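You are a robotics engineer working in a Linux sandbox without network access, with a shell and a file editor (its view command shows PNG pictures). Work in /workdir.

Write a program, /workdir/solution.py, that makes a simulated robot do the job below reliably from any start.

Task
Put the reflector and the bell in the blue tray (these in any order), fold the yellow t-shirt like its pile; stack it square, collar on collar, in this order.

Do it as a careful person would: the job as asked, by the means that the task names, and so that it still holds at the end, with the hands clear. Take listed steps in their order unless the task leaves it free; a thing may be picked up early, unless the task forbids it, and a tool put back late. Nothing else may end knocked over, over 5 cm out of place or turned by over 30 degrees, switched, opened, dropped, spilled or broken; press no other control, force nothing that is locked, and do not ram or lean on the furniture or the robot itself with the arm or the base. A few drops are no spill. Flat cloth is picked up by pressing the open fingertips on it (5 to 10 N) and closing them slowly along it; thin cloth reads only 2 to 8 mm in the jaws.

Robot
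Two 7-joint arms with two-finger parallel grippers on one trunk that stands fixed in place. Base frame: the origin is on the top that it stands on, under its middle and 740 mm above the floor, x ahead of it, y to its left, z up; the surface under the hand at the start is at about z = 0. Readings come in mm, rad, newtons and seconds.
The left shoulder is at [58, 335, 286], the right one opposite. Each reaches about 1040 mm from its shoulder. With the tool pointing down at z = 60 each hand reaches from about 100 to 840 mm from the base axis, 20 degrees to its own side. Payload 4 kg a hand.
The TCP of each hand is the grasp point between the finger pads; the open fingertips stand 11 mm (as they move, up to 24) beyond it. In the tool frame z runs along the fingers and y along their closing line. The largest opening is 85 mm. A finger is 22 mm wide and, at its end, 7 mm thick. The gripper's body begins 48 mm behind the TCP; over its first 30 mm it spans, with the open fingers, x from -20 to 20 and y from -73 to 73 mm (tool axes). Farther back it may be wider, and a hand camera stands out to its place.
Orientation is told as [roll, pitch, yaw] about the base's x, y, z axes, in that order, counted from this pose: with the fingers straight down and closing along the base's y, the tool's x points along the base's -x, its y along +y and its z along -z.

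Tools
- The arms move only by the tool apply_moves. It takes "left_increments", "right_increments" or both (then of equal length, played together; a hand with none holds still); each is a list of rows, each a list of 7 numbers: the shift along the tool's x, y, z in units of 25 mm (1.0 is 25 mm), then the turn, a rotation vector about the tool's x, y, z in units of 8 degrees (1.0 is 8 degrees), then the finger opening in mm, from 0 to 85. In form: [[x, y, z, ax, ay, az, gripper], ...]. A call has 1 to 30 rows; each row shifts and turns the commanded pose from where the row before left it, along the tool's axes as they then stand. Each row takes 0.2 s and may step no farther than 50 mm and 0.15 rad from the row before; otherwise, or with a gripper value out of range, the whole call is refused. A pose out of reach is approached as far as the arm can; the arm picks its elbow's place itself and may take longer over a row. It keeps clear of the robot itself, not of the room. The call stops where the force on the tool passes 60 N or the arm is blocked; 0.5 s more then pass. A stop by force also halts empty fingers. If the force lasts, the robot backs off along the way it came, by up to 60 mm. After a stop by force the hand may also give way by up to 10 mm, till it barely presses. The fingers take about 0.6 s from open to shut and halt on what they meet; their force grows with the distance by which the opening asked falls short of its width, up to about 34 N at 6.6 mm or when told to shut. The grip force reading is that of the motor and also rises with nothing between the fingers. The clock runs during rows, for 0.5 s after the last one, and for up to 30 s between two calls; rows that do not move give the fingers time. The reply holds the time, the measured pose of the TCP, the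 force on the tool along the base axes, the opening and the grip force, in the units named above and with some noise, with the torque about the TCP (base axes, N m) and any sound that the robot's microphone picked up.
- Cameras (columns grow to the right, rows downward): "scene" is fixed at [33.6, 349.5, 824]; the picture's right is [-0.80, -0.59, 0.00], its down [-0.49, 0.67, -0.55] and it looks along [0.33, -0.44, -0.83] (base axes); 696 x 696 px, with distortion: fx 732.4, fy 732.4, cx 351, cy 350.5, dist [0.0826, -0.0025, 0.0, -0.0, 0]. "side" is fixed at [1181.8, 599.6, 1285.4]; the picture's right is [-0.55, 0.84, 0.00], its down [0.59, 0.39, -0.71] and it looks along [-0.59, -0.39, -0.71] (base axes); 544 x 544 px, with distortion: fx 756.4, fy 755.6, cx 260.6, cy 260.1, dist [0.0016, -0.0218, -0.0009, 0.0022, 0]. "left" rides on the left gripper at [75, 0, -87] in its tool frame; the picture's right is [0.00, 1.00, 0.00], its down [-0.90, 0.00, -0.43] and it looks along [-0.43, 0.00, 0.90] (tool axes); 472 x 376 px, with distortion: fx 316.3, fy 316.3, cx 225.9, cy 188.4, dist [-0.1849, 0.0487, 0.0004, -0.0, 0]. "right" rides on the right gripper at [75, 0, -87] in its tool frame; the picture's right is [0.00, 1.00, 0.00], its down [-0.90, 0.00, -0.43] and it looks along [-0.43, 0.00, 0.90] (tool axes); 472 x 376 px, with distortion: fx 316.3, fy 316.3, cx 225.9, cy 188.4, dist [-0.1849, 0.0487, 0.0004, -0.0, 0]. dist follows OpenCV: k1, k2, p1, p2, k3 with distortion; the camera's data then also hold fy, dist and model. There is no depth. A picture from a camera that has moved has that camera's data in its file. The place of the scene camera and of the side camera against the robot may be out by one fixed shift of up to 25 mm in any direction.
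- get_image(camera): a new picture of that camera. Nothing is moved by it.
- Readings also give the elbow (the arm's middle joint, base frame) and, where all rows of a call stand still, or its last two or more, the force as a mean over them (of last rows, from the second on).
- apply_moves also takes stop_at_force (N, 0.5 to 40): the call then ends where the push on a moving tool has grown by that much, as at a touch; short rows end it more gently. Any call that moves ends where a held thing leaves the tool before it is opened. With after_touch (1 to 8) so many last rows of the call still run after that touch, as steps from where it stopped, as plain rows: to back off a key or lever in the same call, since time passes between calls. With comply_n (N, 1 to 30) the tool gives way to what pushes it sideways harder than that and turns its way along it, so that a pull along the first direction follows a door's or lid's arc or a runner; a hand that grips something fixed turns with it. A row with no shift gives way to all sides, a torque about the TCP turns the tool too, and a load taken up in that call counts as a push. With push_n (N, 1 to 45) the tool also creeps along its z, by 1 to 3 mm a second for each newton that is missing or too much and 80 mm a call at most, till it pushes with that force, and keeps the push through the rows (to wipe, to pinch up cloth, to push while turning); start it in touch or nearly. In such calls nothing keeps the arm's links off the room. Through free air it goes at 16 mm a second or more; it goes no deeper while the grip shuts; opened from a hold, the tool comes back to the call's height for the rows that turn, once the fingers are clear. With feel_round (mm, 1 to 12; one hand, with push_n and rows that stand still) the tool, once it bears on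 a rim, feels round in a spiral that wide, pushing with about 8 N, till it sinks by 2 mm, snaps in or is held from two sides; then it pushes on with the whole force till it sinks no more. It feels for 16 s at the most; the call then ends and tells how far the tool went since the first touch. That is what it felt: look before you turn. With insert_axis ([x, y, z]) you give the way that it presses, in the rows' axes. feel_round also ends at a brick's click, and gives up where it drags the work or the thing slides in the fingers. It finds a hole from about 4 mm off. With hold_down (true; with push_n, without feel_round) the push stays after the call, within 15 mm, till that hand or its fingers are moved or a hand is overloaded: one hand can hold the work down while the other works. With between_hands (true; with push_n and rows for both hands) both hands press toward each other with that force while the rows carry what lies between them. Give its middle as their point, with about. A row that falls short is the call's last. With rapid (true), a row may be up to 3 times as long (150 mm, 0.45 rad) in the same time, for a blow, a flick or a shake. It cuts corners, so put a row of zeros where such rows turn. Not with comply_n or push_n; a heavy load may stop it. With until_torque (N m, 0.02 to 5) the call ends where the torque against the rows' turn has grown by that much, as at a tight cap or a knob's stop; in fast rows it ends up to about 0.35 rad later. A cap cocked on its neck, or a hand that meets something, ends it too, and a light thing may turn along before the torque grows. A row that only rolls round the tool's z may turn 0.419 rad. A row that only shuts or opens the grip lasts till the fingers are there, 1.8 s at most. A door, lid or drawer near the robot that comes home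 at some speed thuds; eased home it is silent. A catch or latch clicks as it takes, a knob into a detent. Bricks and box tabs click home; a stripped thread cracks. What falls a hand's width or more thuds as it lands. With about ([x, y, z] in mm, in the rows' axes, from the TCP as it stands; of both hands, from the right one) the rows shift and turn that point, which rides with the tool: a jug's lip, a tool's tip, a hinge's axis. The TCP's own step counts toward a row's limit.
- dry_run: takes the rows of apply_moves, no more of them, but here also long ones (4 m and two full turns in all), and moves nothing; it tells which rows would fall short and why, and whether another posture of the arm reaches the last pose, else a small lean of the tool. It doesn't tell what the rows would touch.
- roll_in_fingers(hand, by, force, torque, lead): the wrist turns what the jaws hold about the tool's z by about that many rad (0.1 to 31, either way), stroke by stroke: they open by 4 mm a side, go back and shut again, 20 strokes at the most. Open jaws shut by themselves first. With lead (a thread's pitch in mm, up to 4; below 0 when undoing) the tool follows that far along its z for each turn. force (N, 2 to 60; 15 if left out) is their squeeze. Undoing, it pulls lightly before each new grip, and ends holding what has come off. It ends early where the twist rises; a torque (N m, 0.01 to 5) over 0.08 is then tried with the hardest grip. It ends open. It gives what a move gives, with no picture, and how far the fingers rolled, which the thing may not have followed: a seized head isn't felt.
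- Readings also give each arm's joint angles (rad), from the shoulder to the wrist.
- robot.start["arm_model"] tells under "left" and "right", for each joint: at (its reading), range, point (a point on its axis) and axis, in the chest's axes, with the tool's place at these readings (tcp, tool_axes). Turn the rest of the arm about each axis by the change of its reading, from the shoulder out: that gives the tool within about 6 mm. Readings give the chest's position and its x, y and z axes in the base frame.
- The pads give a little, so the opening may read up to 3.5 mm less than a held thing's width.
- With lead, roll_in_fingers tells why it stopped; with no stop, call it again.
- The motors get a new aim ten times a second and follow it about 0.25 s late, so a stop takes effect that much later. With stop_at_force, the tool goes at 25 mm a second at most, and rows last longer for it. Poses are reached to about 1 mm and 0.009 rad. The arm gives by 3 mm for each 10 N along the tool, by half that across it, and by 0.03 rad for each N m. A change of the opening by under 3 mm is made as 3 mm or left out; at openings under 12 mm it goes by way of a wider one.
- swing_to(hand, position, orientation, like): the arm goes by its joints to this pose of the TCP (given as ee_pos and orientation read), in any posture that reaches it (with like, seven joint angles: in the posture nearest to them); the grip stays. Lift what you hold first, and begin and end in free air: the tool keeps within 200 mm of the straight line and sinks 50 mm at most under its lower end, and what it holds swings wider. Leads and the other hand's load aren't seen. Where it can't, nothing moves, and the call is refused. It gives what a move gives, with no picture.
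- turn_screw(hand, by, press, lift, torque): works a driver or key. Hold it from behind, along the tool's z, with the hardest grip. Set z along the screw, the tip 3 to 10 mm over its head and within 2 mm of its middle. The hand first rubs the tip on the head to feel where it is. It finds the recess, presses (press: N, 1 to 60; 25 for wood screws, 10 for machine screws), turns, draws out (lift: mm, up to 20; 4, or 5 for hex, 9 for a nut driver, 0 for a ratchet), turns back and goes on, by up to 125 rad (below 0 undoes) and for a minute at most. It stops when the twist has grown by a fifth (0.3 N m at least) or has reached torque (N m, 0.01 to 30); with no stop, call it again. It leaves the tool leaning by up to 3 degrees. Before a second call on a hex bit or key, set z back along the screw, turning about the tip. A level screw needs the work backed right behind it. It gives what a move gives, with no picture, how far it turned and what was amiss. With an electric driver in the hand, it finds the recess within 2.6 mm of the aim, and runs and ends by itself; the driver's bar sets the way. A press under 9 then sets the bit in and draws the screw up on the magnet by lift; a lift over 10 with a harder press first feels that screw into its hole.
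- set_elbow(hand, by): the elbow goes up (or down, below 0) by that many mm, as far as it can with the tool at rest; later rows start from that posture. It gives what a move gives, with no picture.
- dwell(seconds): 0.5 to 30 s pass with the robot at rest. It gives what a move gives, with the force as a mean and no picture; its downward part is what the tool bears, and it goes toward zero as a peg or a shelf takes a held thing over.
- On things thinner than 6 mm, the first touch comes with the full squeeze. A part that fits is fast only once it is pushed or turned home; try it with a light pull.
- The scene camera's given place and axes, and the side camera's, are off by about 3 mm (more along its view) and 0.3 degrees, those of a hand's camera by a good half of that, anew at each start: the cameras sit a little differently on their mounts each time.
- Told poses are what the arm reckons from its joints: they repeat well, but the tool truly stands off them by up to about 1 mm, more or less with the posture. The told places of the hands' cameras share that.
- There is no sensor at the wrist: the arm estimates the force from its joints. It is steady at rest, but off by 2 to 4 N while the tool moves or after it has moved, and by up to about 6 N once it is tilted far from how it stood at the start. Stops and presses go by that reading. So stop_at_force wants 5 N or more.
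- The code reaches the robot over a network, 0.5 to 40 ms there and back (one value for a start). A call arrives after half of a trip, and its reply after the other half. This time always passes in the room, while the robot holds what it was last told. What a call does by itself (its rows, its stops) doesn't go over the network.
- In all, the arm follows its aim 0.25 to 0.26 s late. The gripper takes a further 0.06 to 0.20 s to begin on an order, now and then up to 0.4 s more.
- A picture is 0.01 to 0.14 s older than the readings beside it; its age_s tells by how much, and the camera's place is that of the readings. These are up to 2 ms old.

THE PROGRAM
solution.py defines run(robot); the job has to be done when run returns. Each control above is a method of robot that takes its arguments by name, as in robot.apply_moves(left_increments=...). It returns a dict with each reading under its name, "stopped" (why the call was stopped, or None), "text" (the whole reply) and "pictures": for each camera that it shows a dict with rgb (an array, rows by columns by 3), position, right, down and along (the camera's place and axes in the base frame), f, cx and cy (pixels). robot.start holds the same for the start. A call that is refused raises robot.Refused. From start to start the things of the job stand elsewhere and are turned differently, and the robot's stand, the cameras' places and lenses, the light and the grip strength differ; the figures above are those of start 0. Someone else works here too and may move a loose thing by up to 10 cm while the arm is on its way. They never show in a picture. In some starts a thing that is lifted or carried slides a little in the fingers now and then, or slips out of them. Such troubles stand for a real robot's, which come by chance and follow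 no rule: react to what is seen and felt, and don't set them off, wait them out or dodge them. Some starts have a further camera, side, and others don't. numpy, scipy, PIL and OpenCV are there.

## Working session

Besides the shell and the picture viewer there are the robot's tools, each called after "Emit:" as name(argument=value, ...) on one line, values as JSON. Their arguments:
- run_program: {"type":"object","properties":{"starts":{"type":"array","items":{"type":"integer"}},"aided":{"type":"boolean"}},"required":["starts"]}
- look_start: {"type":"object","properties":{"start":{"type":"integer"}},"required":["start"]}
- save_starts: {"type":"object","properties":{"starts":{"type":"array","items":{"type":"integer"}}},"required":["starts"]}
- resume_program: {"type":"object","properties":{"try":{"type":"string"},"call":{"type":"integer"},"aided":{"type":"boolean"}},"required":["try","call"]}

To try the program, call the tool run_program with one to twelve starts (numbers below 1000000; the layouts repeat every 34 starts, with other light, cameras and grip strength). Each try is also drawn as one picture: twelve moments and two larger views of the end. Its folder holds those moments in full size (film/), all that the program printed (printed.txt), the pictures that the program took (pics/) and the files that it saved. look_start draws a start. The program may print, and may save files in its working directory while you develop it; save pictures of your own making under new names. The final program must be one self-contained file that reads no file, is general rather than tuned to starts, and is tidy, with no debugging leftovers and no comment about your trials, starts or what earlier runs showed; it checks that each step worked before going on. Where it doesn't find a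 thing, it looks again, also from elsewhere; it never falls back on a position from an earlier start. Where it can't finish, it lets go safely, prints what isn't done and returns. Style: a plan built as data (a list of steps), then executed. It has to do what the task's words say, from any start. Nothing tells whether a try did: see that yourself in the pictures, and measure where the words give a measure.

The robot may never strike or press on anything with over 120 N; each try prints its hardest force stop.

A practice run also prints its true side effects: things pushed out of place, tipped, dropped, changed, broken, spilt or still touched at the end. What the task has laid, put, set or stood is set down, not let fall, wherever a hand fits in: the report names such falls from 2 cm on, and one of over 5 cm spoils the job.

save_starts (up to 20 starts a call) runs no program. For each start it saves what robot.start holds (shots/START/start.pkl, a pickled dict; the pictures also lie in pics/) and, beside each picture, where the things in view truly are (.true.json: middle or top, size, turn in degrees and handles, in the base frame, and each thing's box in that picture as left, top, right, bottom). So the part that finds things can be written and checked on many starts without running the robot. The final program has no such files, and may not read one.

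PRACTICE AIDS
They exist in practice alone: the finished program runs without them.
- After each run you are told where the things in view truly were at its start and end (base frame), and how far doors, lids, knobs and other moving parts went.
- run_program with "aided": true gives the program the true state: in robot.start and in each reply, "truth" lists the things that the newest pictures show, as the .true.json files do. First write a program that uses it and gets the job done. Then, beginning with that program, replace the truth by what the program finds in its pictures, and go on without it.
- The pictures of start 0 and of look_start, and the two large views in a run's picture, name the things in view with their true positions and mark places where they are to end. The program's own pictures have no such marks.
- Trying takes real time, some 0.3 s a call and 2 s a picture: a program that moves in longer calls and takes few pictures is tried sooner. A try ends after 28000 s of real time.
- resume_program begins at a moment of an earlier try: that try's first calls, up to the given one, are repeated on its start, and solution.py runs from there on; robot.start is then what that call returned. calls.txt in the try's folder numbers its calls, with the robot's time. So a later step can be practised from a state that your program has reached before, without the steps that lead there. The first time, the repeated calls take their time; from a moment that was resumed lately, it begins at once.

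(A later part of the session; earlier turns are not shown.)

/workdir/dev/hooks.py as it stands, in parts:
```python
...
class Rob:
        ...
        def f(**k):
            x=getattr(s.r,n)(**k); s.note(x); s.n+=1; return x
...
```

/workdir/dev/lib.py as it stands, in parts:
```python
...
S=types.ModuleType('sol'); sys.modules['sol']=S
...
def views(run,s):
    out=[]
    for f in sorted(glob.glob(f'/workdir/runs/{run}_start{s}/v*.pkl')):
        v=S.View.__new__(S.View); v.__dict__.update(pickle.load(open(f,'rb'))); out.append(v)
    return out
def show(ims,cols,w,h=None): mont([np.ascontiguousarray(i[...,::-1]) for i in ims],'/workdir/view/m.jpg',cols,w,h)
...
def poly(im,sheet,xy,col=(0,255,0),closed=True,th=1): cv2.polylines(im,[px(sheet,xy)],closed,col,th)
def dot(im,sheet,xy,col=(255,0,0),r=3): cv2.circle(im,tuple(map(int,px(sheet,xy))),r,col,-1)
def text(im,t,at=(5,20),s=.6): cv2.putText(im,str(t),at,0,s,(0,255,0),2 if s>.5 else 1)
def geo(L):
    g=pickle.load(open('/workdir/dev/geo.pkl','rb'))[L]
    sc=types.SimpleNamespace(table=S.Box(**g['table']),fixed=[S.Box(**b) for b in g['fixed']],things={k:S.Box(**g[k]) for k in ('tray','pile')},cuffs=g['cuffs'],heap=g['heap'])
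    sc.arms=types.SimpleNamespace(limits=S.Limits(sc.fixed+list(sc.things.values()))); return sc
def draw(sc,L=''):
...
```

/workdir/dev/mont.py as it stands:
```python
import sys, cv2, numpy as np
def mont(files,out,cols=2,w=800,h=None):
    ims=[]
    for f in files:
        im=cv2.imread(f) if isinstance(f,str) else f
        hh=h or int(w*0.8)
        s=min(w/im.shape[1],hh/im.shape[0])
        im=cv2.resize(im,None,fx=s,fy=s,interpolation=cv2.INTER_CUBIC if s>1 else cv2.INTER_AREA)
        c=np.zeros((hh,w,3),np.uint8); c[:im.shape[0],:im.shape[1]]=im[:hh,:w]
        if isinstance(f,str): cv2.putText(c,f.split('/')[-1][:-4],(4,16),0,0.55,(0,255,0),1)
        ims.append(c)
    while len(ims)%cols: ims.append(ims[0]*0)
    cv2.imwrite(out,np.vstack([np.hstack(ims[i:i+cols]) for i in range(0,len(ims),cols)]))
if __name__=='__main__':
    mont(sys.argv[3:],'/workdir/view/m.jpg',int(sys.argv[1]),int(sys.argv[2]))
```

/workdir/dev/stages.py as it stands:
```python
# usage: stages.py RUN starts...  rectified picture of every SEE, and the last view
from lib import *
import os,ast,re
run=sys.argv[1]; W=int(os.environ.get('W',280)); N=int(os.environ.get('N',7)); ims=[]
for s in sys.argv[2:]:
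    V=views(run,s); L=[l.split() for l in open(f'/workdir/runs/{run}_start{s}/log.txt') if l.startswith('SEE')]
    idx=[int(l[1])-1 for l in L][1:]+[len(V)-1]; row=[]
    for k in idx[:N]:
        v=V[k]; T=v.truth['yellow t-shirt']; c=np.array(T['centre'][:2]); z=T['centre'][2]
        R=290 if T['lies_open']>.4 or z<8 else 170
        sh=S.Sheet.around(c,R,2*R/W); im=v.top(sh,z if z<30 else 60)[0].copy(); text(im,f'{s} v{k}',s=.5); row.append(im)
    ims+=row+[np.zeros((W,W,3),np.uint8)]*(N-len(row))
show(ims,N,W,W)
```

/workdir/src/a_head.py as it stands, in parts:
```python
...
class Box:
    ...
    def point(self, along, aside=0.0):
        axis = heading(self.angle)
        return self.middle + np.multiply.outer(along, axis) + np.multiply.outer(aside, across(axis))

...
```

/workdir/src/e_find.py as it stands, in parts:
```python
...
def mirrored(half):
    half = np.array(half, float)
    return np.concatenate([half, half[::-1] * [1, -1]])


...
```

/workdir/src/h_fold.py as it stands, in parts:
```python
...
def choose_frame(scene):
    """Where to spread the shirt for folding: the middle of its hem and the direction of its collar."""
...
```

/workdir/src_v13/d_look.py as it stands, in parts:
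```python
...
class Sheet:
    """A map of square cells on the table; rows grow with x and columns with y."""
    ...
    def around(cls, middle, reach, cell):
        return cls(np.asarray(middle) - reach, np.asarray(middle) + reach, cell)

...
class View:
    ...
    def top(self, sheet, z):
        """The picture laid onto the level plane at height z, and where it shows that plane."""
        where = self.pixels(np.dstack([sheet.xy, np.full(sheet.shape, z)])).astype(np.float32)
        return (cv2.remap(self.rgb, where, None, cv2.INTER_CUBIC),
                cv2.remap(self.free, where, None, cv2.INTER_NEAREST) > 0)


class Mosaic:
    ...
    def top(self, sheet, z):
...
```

View /workdir/view/m.jpg

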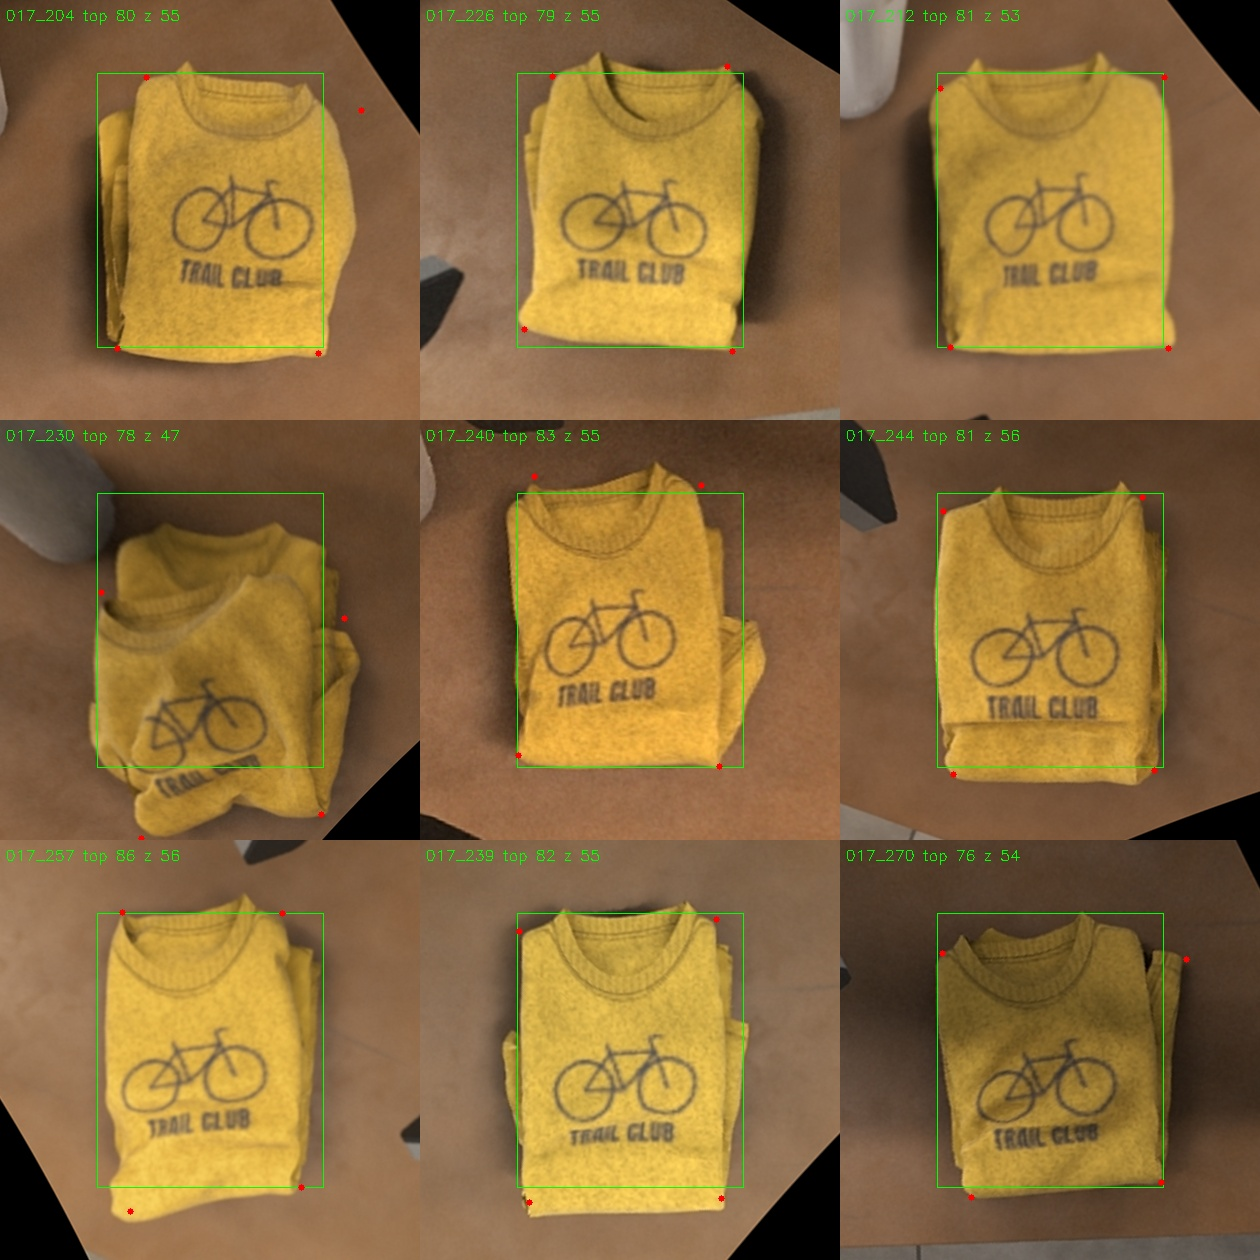

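```bash
cd /workdir/dev; export OMP_NUM_THREADS=1; cat t3.py; cat > t4.py <<'E'
from lib import *
import time
F={}; ims=[]
for L in range(34):
    sc=geo(L); t=time.time(); f=S.choose_frame(sc); F[L]=f.__dict__
    im,sh=draw(sc,L)
    poly(im,sh,f.point(*S.mirrored([(0,0),(0,158),(250,158),(250,175),(332,228),(400,160),(432,50)]).T),(0,255,0))
    ims.append(im[20:190,40:320])
pickle.dump(F,open('frames.pkl','wb'))
show(ims,6,280,170)
E
time python3 t4.py
```

```text
from lib import *
import time,os
if not os.path.exists('frames.pkl'): pickle.dump({L:S.choose_frame(geo(L)).__dict__ for L in range(34)},open('frames.pkl','wb'))
F=pickle.load(open('frames.pkl','rb')); out={}
for L in (map(int,sys.argv[1:]) if sys.argv[1:] else range(34)):
    sc=geo(L); fr=S.Box(**F[L]); pk=S.Box(fr.point(440-116),fr.angle,232,180); lim=sc.arms.limits; row=[]; t=time.time()
    for asd in ((62,-62),(72,-35)):
        for short in (-25,0,25,50):
            p,c=S.orient(S.stack_tracks(pk,sc.things['pile'],asd,short),lim); w=S.worst_strain(p,lim); row.append('%.0f/%.0f'%(c,w)); out[L,asd,short]=(p,c,w)
    print(L,*row[:4],' | ',*row[4:],'%.1fs'%((time.time()-t)/8),flush=True)
pickle.dump(out,open('t3.pkl','wb'))
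real	4m30.463s
user	4m17.274s
sys	0m13.091s
```

View /workdir/view/m.jpg

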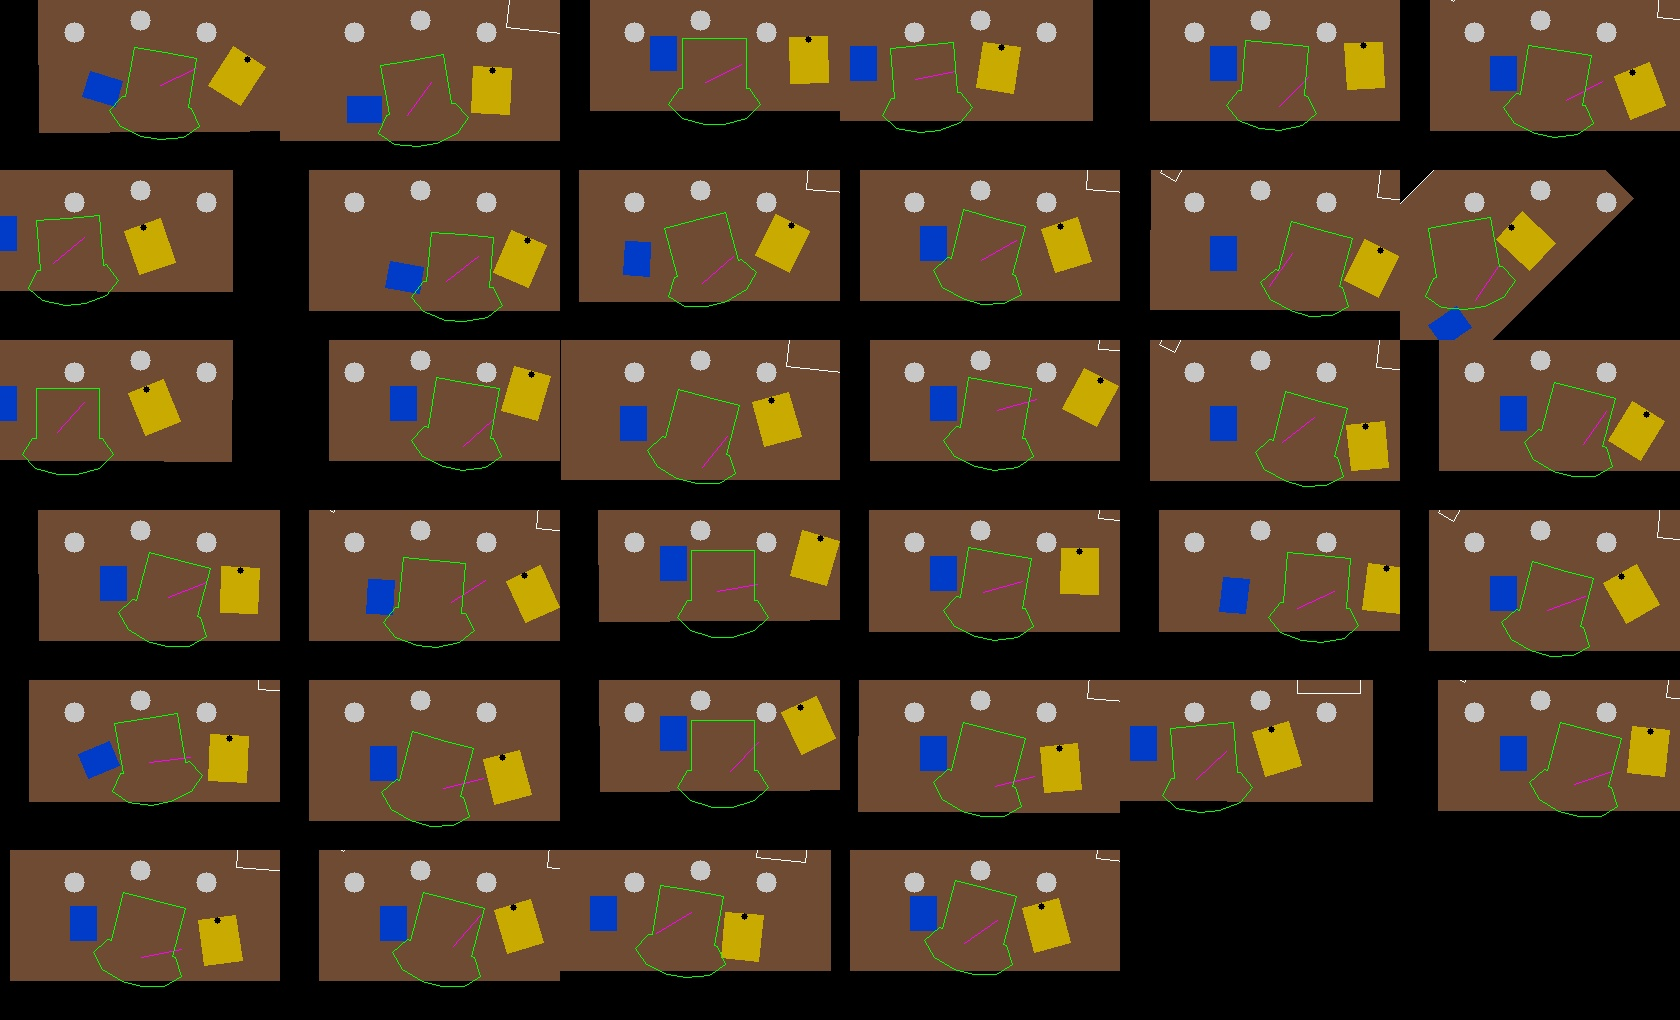

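```bash
cd /workdir; export OMP_NUM_THREADS=1; N=8 W=230 python3 dev/stages.py 017 230 215 217 258 204 240; for s in 230 215 217 258; do echo == $s; grep -E "CARRY|CARRIED|SETBACK|TEXT" runs/017_start$s/log.txt | cut -c1-260; done
```

```text
== 230
CARRY 49 4.0 {'left': [206.0, 293.0, 1.0, 182.0, -30.0, -1.0, 152.0, 250.0, 10.0, 135.0, -21.0, 21.0], 'right': [364.0, 143.0, 1.0, -223.0, -0.0, 0.0, 152.0, -26.0, 10.0, -270.0, -15.0, -0.0]}
CARRIED True
CARRY 60 1.2 {'left': [353.0, 207.0, 1.0, 100.0, -3.0, 15.0, 152.0, 250.0, 10.0, 101.0, -32.0, 8.0], 'right': [329.0, -71.0, 1.0, -95.0, -1.0, -7.0, 152.0, -26.0, 10.0, -89.0, -15.0, -8.0]}
CARRIED True
CARRY 68 2.0 {'left': [414.0, 293.0, 1.0, 185.0, -7.0, -1.0, 117.0, 264.0, 10.0, 264.0, -28.0, 24.0], 'right': [144.0, 267.0, 1.0, -175.0, -22.0, -2.0, 117.0, -40.0, 10.0, -89.0, -15.0, -8.0]}
CARRIED True
CARRY 76 4.7 {'left': [123.0, -42.0, 1.0, 165.0, -7.0, 2.0, 117.0, 264.0, 10.0, 69.0, -21.0, 30.0], 'right': [417.0, -44.0, 1.0, -165.0, -7.0, -2.0, 117.0, -40.0, 10.0, -257.0, -31.0, -0.0]}
CARRIED False
CARRY 87 4.7 {'left': [125.0, -37.0, 1.0, 179.0, -15.0, 0.0, 117.0, 264.0, 10.0, 84.0, -28.0, 24.0], 'right': [420.0, -42.0, 1.0, -166.0, -7.0, -2.0, 117.0, -40.0, 10.0, -257.0, -31.0, -0.0]}
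CARRIED True
CARRY 100 1.6 {'left': [377.0, 289.0, 1.0, 178.0, -15.0, 1.0, 371.0, 95.0, 12.0, 178.0, -15.0, 1.0], 'right': [110.0, 268.0, 1.0, -197.0, -29.0, 9.0, 105.0, 133.0, 12.0, -197.0, -29.0, 9.0]}
CARRIED True
CARRY 110 2.1 {'left': [334.0, -84.0, 1.0, 178.0, -15.0, 1.0, 341.0, 111.0, 12.0, 178.0, -15.0, 1.0], 'right': [94.0, -30.0, 1.0, -152.0, -20.0, -11.0, 98.0, 71.0, 12.0, -152.0, -20.0, -11.0]}
CARRIED True
CARRY 117 11.0 {'left': [95.0, 174.0, 1.0, 192.0, -37.0, -8.0, 301.0, 165.0, 22.0, 192.0, -37.0, -8.0], 'right': [89.0, 44.0, 1.0, -153.0, -13.0, -7.0, 295.0, 35.0, 22.0, -151.0, -20.0, 6.0]}
CARRIED True
CARRY 125 19.6 {'left': [278.0, 136.0, 4.0, 237.0, -20.0, -32.0, 217.0, 622.0, 56.0, 267.0, -16.0, -21.0], 'right': [273.0, 24.0, 4.0, -108.0, 0.0, -0.0, 263.0, 520.0, 56.0, -81.0, -6.0, 37.0]}
CARRIED True
== 215
CARRY 53 0.4 {'left': [381.0, -203.0, 1.0, 146.0, -0.0, 0.0, 179.0, -213.0, 10.0, 100.0, -0.0, 0.0], 'right': [562.0, -324.0, 1.0, -214.0, -0.0, 0.0, 244.0, -582.0, 10.0, -260.0, -15.0, -3.0]}
CARRIED True
CARRY 61 1.0 {'left': [485.0, -245.0, 1.0, 81.0, -2.0, -15.0, 150.0, -254.0, 10.0, 87.0, -16.0, -14.0], 'right': [514.0, -540.0, 1.0, -264.0, 1.0, -7.0, 203.0, -553.0, 10.0, -258.0, -28.0, -13.0]}
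CARRIED True
CARRY 70 1.7 {'left': [132.0, -251.0, 1.0, 176.0, -30.0, 2.0, 155.0, -370.0, 12.0, 172.0, -31.0, -11.0], 'right': [404.0, -107.0, 1.0, -184.0, -15.0, 1.0, 457.0, -384.0, 12.0, -184.0, -15.0, 1.0]}
CARRIED False
CARRY 76 1.7 {'left': [130.0, -251.0, 1.0, 176.0, -30.0, 2.0, 153.0, -371.0, 12.0, 172.0, -31.0, -11.0], 'right': [390.0, -121.0, 1.0, -184.0, -15.0, 1.0, 439.0, -377.0, 12.0, -184.0, -15.0, 1.0]}
SETBACK the move ended early: out of reach
== 217
CARRY 48 1.6 {'left': [294.0, 369.0, 1.0, 132.0, -15.0, 17.0, 189.0, 375.0, 10.0, 74.0, -24.0, 28.0], 'right': [441.0, 206.0, 1.0, -213.0, -13.0, 8.0, 138.0, 84.0, 10.0, -266.0, -16.0, 6.0]}
CARRIED True
CARRY 56 1.2 {'left': [397.0, 298.0, 1.0, 239.0, -8.0, -13.0, 155.0, 385.0, 10.0, 249.0, -33.0, -2.0], 'right': [319.0, 16.0, 1.0, -106.0, 0.0, -0.0, 102.0, 86.0, 10.0, -100.0, -15.0, 3.0]}
CARRIED True
CARRY 67 6.0 {'left': [473.0, 400.0, 1.0, 172.0, -7.0, 1.0, 443.0, 179.0, 12.0, 172.0, -7.0, 1.0], 'right': [134.0, 389.0, 1.0, -218.0, -30.0, 23.0, 118.0, 267.0, 12.0, -223.0, -38.0, 13.0]}
   TEXT ["right hand out of reach, approached as far as the arm can: row 21 (row 21: the arm would meet the robot's body; short by 28.0 mm and 0.122 rad)"] [[-0.063, 0.492, 0.117, 1.672, -0.021, 1.101, 0.314], [1.11, 0.927, -0.143, 1.009, -0.579, 1.08, -1.477]
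   TEXT ["right hand out of reach, approached as far as the arm can: row 21 (row 21: the arm would meet the robot's body; short by 9.0 mm and 0.017 rad)"] [[-0.12, 0.49, 0.035, 1.677, 0.021, 1.096, 0.272], [1.115, 0.96, -0.187, 0.984, -0.536, 1.065, -1.623]]
SETBACK there is no free way for the arms
CARRY 79 6.3 {'left': [467.0, 399.0, 1.0, 172.0, -30.0, 4.0, 438.0, 181.0, 12.0, 172.0, -30.0, 4.0], 'right': [135.0, 388.0, 1.0, -38.0, -30.0, 23.0, 119.0, 269.0, 12.0, -48.0, -46.0, 4.0]}
   TEXT ["right hand out of reach, approached as far as the arm can: row 26 (row 26: the arm would meet the robot's body; short by 32.0 mm and 0.035 rad)"] [[-1.162, 0.442, 0.586, 1.025, -0.239, 1.742, 0.18], [1.072, 0.918, -0.209, 1.038, -0.534, 1.047, 1.51]]
   TEXT ["right hand out of reach, approached as far as the arm can: row 1 (row 1: the arm would meet the robot's body; short by 25.0 mm and 0.0 rad)"] [[-0.035, 0.92, 0.101, 1.365, 0.042, 1.372, 0.225], [0.941, 1.15, -0.656, 1.025, -0.042, 0.859, 1.319]]
SETBACK the move ended early: out of reach
   TEXT [] [[-0.25, 0.48, 0.216, 1.417, -0.072, 1.323, 0.112], [0.948, 1.107, -0.649, 0.981, -0.058, 0.929, 1.299]]
CARRY 100 5.7 {'left': [454.0, 398.0, 1.0, 172.0, -30.0, 4.0, 426.0, 184.0, 12.0, 172.0, -30.0, 4.0], 'right': [133.0, 385.0, 1.0, -38.0, -30.0, 23.0, 118.0, 272.0, 12.0, -48.0, -46.0, 4.0]}
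   TEXT ["right hand out of reach, approached as far as the arm can: row 25 (row 25: the arm would meet the robot's body; short by 28.0 mm and 0.035 rad)"] [[-1.166, 0.435, 0.579, 1.038, -0.236, 1.728, 0.185], [1.077, 0.925, -0.202, 1.016, -0.534, 1.063, 1.504
   TEXT ["right hand out of reach, approached as far as the arm can: row 1 (row 1: the arm would meet the robot's body; short by 15.0 mm and 0.0 rad)"] [[-0.037, 0.892, 0.091, 1.428, 0.049, 1.333, 0.225], [0.915, 1.183, -0.728, 1.03, 0.051, 0.846, 1.276]]
SETBACK the move ended early: out of reach
   TEXT [] [[-0.269, 0.456, 0.225, 1.435, -0.084, 1.292, 0.093], [0.974, 1.077, -0.552, 1.004, -0.175, 0.925, 1.363]]
== 258
CARRY 47 2.5 {'left': [268.0, 287.0, 1.0, 251.0, -10.0, -28.0, 152.0, 245.0, 10.0, 241.0, -37.0, -3.0], 'right': [309.0, 72.0, 1.0, -79.0, 1.0, -7.0, 128.0, -29.0, 10.0, -94.0, -16.0, -6.0]}
CARRIED True
CARRY 55 1.3 {'left': [376.0, 244.0, 1.0, 106.0, -4.0, 14.0, 118.0, 262.0, 10.0, 94.0, -32.0, 18.0], 'right': [379.0, -32.0, 1.0, -74.0, 0.0, 0.0, 92.0, -41.0, 10.0, -80.0, -30.0, -5.0]}
CARRIED True
CARRY 61 3.5 {'left': [423.0, 327.0, 1.0, 177.0, -7.0, 0.0, 409.0, 76.0, 12.0, 177.0, -7.0, 0.0], 'right': [99.0, 281.0, 1.0, -198.0, -36.0, 12.0, 92.0, 163.0, 12.0, -203.0, -40.0, -0.0]}
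   TEXT ["right hand out of reach, approached as far as the arm can: row 18 (row 18: the arm would meet the robot's body; short by 19.0 mm and 0.105 rad)"] [[-0.033, 0.386, -0.056, 1.852, 0.028, 1.03, 0.017], [0.99, 0.852, -0.339, 1.218, -0.428, 1.147, -1.257]
   TEXT ["right hand out of reach, approached as far as the arm can: row 19 (row 19: the arm would meet the robot's body; short by 16.0 mm and 0.017 rad)"] [[0.0, 0.387, -0.012, 1.85, 0.01, 1.035, 0.037], [1.011, 0.862, -0.284, 1.211, -0.471, 1.159, -1.309]]
SETBACK there is no free way for the arms
CARRY 71 4.9 {'left': [423.0, 325.0, 1.0, 177.0, -30.0, 2.0, 409.0, 76.0, 12.0, 177.0, -30.0, 2.0], 'right': [100.0, 281.0, 1.0, -3.0, -45.0, 3.0, 93.0, 163.0, 12.0, -9.0, -46.0, -9.0]}
SETBACK there is no free way for the arms
CARRY 77 6.0 {'left': [99.0, 279.0, 1.0, 147.0, -31.0, 21.0, 93.0, 165.0, 12.0, 147.0, -31.0, 21.0], 'right': [420.0, 323.0, 1.0, -63.0, -10.0, 20.0, 407.0, 78.0, 12.0, -63.0, -10.0, 20.0]}
   TEXT ["left hand out of reach, approached as far as the arm can: row 27 (row 27: the arm would meet the robot's body; short by 10.0 mm and 0.035 rad)"] [[0.368, 0.269, -0.318, 2.349, 0.0, 1.168, -0.141], [0.232, 0.421, -0.209, 1.025, 0.089, 1.702, -0.063]]
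   TEXT ["left hand out of reach, approached as far as the arm can: row 18 (row 18: the arm would meet the robot's body; short by 11.0 mm and 0.017 rad)"] [[0.368, 0.274, -0.328, 2.347, 0.003, 1.164, -0.159], [0.787, 1.124, -0.534, 0.559, 0.141, 1.311, 1.025]]
SETBACK there is no free way for the arms
```

View /workdir/view/m.jpg

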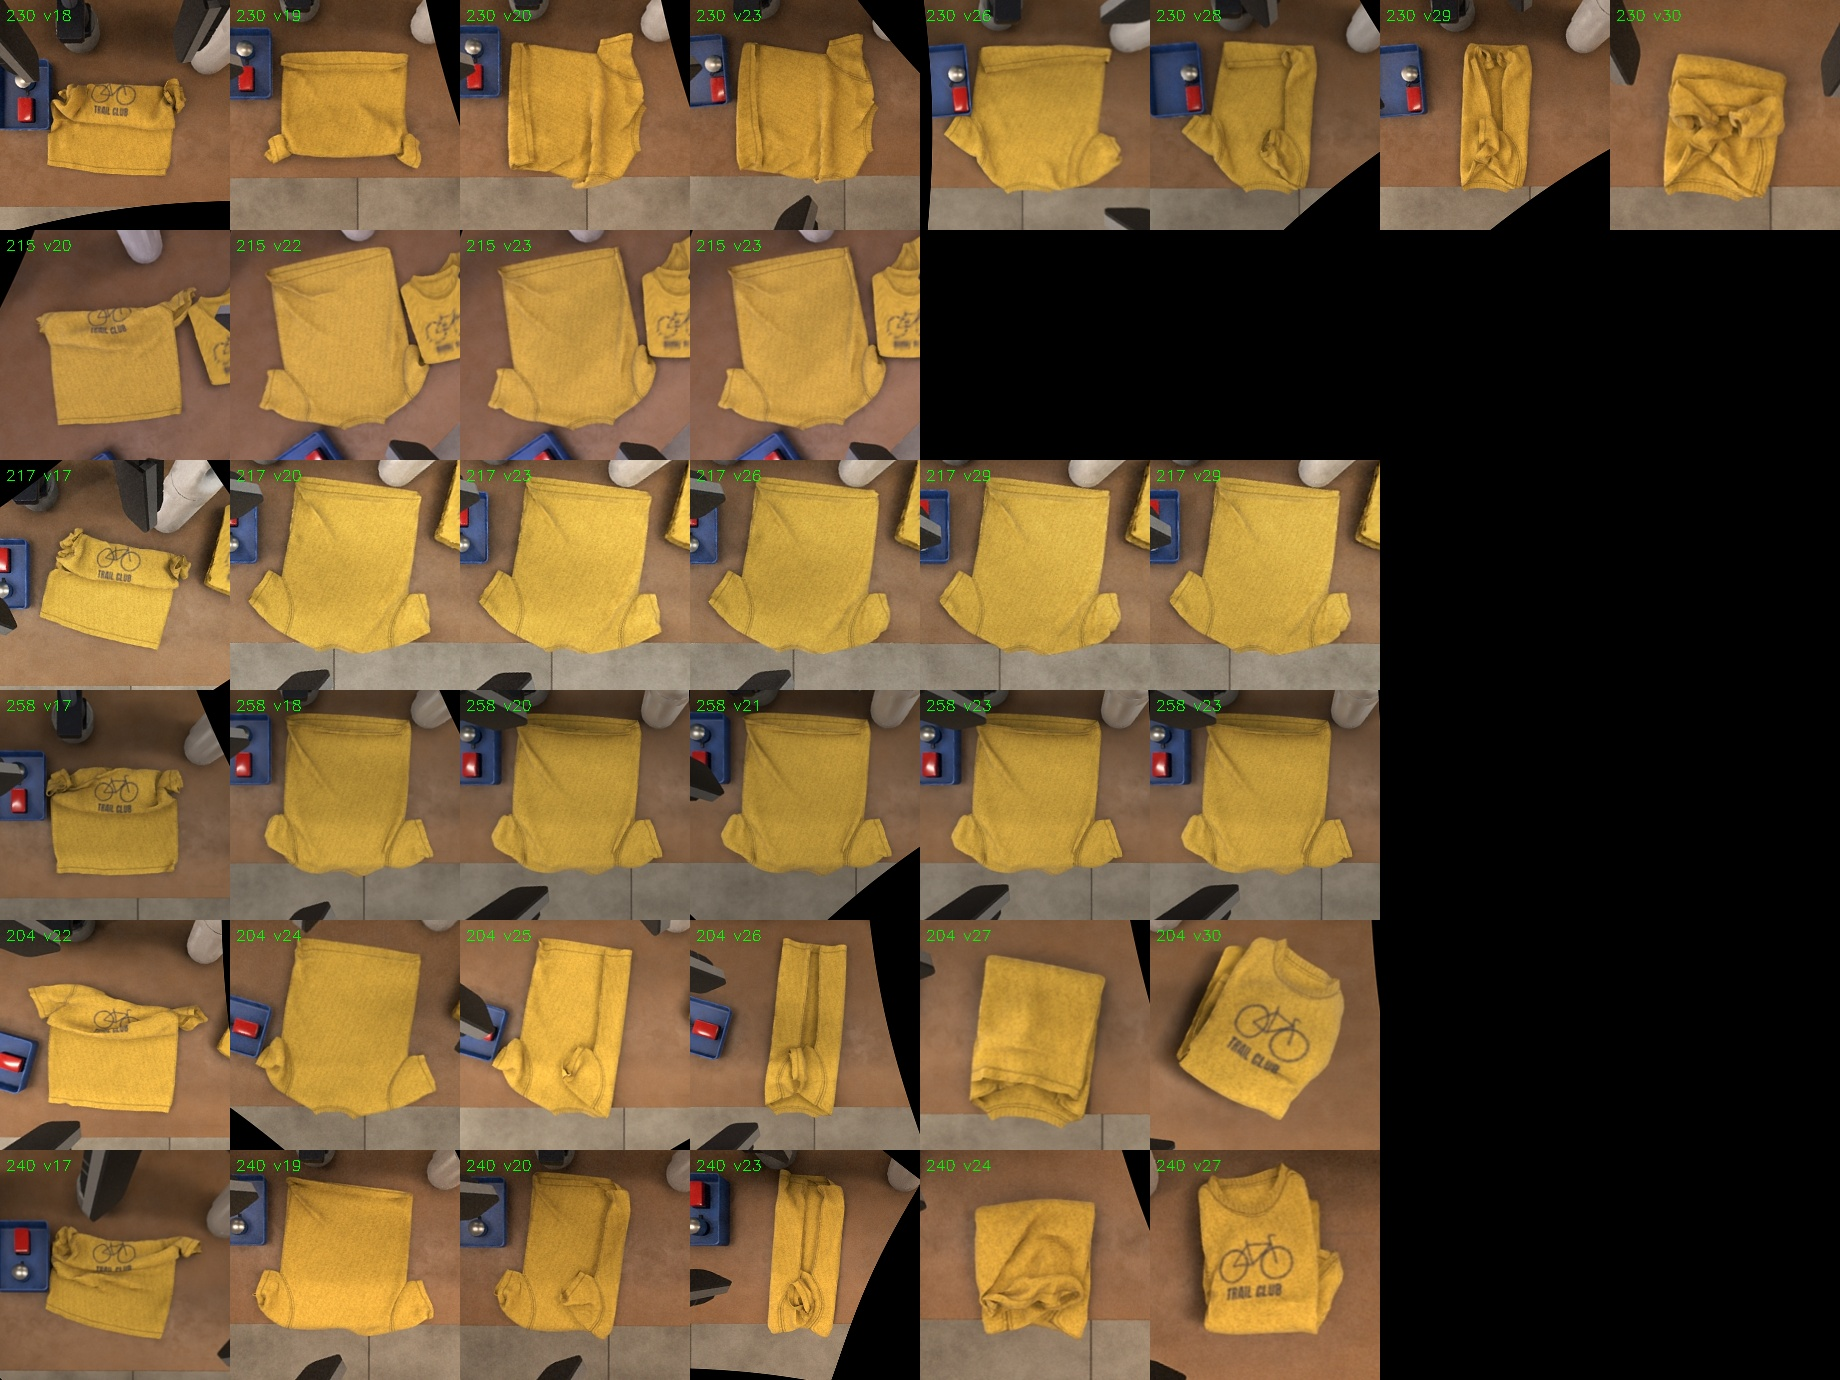

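```bash
cd /workdir/dev; export OMP_NUM_THREADS=1; cat zoom.py num.py; sed -n '/^CARRY 70/,/^SETBACK/p' ../runs/017_start215/log.txt | cut -c1-250; grep -A8 "^CARRY 55" ../runs/017_start258/log.txt | cut -c1-220; cat > z2.py <<'E'
from lib import *
ims=[]
for s,k,c,R in ((258,18,(150,110),200),(240,19,(150,110),200),(240,23,(150,110),130),(215,22,(330,-100),220),(215,23,(330,-100),220),(240,24,(390,110),150)):
    v=views('017',s)[k]; sh=S.Sheet.around(c,R,2*R/480); im=v.top(sh,5.)[0].copy(); text(im,f'{s} v{k}')
    if s==215: dot(im,sh,(404,-107)); dot(im,sh,(390,-121))
    ims.append(im)
show(ims,3,480,480)
E
python3 z2.py
```

```text
# zoom.py TRY... : upright crops round the shirt
from lib import *
import os
ims=[]; R=float(os.environ.get('R',200))
for a in sys.argv[1:]:
    run,s=a.split('_start'); V=views(run,s)[int(os.environ.get('FROM',0)):]
    for k,v in enumerate(V):
        c=np.array(v.truth['yellow t-shirt']['centre']); d=S.unit(c-v.position)
        rt=S.unit(np.cross(d,[0,0,1.])) if abs(d[2])<.9 else np.array([0,1.,0]); dn=np.cross(d,rt); rt=np.cross(dn,d)
        g=np.linspace(-R,R,380); P=c+g[None,:,None]*rt+g[:,None,None]*dn
        im=cv2.remap(v.rgb,v.pixels(P).astype(np.float32),None,cv2.INTER_CUBIC); text(im,f'{run} {k}',s=.5); ims.append(im)
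show(ims,int(os.environ.get('C',5)),int(os.environ.get('W',380)))
from lib import *
import re,ast,os
def sees(run,s):
    out=[]
    for l in open(f'/workdir/runs/{run}_start{s}/log.txt'):
        if l.startswith('SEE'):
            m=re.match(r'SEE (\d+) (\d+) (\d+) (\S+) (Box\(.*?height=[\d.]+\)) (\{.*)',l)
            out.append((int(m[1])-1,eval(m[5],{'Box':S.Box,'array':np.array,'np':np}),ast.literal_eval(m[6])))
    return out
def carries(run,s):
    return [ast.literal_eval(l.split(None,3)[3]) for l in open(f'/workdir/runs/{run}_start{s}/log.txt') if l.startswith('CARRY')]
CARRY 70 1.7 {'left': [132.0, -251.0, 1.0, 176.0, -30.0, 2.0, 155.0, -370.0, 12.0, 172.0, -31.0, -11.0], 'right': [404.0, -107.0, 1.0, -184.0, -15.0, 1.0, 457.0, -384.0, 12.0, -184.0, -15.0, 1.0]}
71 apply_moves t 160.0 real 12 None [('l', [140.9, -252.1, 95.1], [0.8, 0.5, -1.2], 36.0), ('r', [478.1, -264.7, 198.6], [-0.4, 1.0, -0.5], 37.2)] elb 97.0 1.0
72 apply_moves t 161.9 real 3 None [('l', [140.8, -252.2, 95.2], [0.8, 0.5, -1.3], 36.0), ('r', [409.3, -107.9, 95.8], [-2.6, 0.3, 0.2], 37.2)] elb 97.0 17.0
73 apply_moves t 165.2 real 60 None [('l', [141.3, -252.2, 27.6], [0.3, -0.5, 2.9], 2.5), ('r', [409.1, -105.1, 36.4], [-3.5, 3.1, 19.3], 0.0)] elb 98.0 19.0
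74 apply_moves t 167.7 real 34 None [('l', [161.1, -253.3, 110.7], [1.4, -0.6, -1.0], 34.5), ('r', [418.2, -108.7, 115.0], [-1.2, 0.2, 0.4], 33.2)] elb 92.0 16.0
CARRIED False
75 apply_moves t 174.3 real 10 None [('l', [416.5, -106.9, 508.2], [1.3, -1.4, -0.8], 85.2), ('r', [532.3, -412.6, 405.5], [-2.5, 0.6, -1.9], 33.2)] elb 127.0 4.0
VIEW 24 left
SEE 24 76 148116 0.0 Box(middle=array([ 147.16832339, -405.70385406]), angle=np.float64(0.1889244190977823), length=0, width=0, height=0.0) {'name': 'yellow t-shirt', 'centre': [370.0, -359.0, 5.0], 'corners': [[175.0, -547.0, 12.0], [520.0, -575.0, 
CARRY 76 1.7 {'left': [130.0, -251.0, 1.0, 176.0, -30.0, 2.0, 153.0, -371.0, 12.0, 172.0, -31.0, -11.0], 'right': [390.0, -121.0, 1.0, -184.0, -15.0, 1.0, 439.0, -377.0, 12.0, -184.0, -15.0, 1.0]}
77 apply_moves t 182.0 real 11 None [('l', [139.1, -250.8, 95.0], [-1.0, 0.0, -1.9], 36.5), ('r', [394.6, -121.1, 96.1], [-2.0, 1.0, 0.6], 36.5)] elb 97.0 19.0
78 apply_moves t 182.7 real 1 None [('l', [139.2, -250.8, 94.9], [-1.1, -0.1, -1.9], 36.5), ('r', [394.6, -121.3, 96.4], [-3.6, 2.1, 0.0], 36.5)] elb 97.0 19.0
79 apply_moves t 186.1 real 60 None [('l', [139.4, -252.6, 27.7], [0.1, -0.6, 3.4], 2.8), ('r', [398.2, -122.3, 37.8], [0.3, -4.9, 24.1], 0.0)] elb 98.0 21.0
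SETBACK the move ended early: out of reach
CARRY 55 1.3 {'left': [376.0, 244.0, 1.0, 106.0, -4.0, 14.0, 118.0, 262.0, 10.0, 94.0, -32.0, 18.0], 'right': [379.0, -32.0, 1.0, -74.0, 0.0, 0.0, 92.0, -41.0, 10.0, -80.0, -30.0, -5.0]}
56 apply_moves t 129.3 real 7 None [('l', [377.3, 239.1, 96.4], [-1.3, -1.8, 1.4], 36.7), ('r', [378.9, -31.5, 94.8], [-0.7, -1.3, 0.2], 35.5)] elb 45.0 79.0
57 apply_moves t 132.6 real 54 None [('l', [377.6, 239.8, 27.7], [-1.9, -2.2, 4.7], 2.4), ('r', [380.0, -32.3, 26.5], [-1.2, -0.5, 3.3], 4.1)] elb 40.0 76.0
58 apply_moves t 139.1 real 138 None [('l', [130.7, 255.9, 29.4], [0.5, -2.1, 1.2], 1.9), ('r', [104.4, -38.2, 29.9], [0.5, 1.6, 0.2], 1.9)] elb 84.0 137.0
59 apply_moves t 141.2 real 40 None [('l', [151.5, 243.8, 111.2], [-2.2, -2.1, -0.6], 34.1), ('r', [123.6, -34.9, 114.6], [1.1, 0.3, -0.6], 34.1)] elb 81.0 128.0
CARRIED True
60 apply_moves t 144.8 real 6 None [('l', [538.1, 288.1, 264.3], [-0.3, -1.6, -1.1], 34.1), ('r', [309.3, 31.4, 510.7], [0.1, -0.7, -1.1], 85.2)] elb 14.0 75.0
VIEW 19 right
SEE 19 61 130820 0.0 Box(middle=array([ 90., 112.]), angle=np.float64(-0.08726646259971647), length=0, width=0, height=0.0) {'name': 'yellow t-shirt', 'centre': [303.0, 117.0, 4.0], 'corners': [[78.0, -30.0, 11.0], [402.
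```

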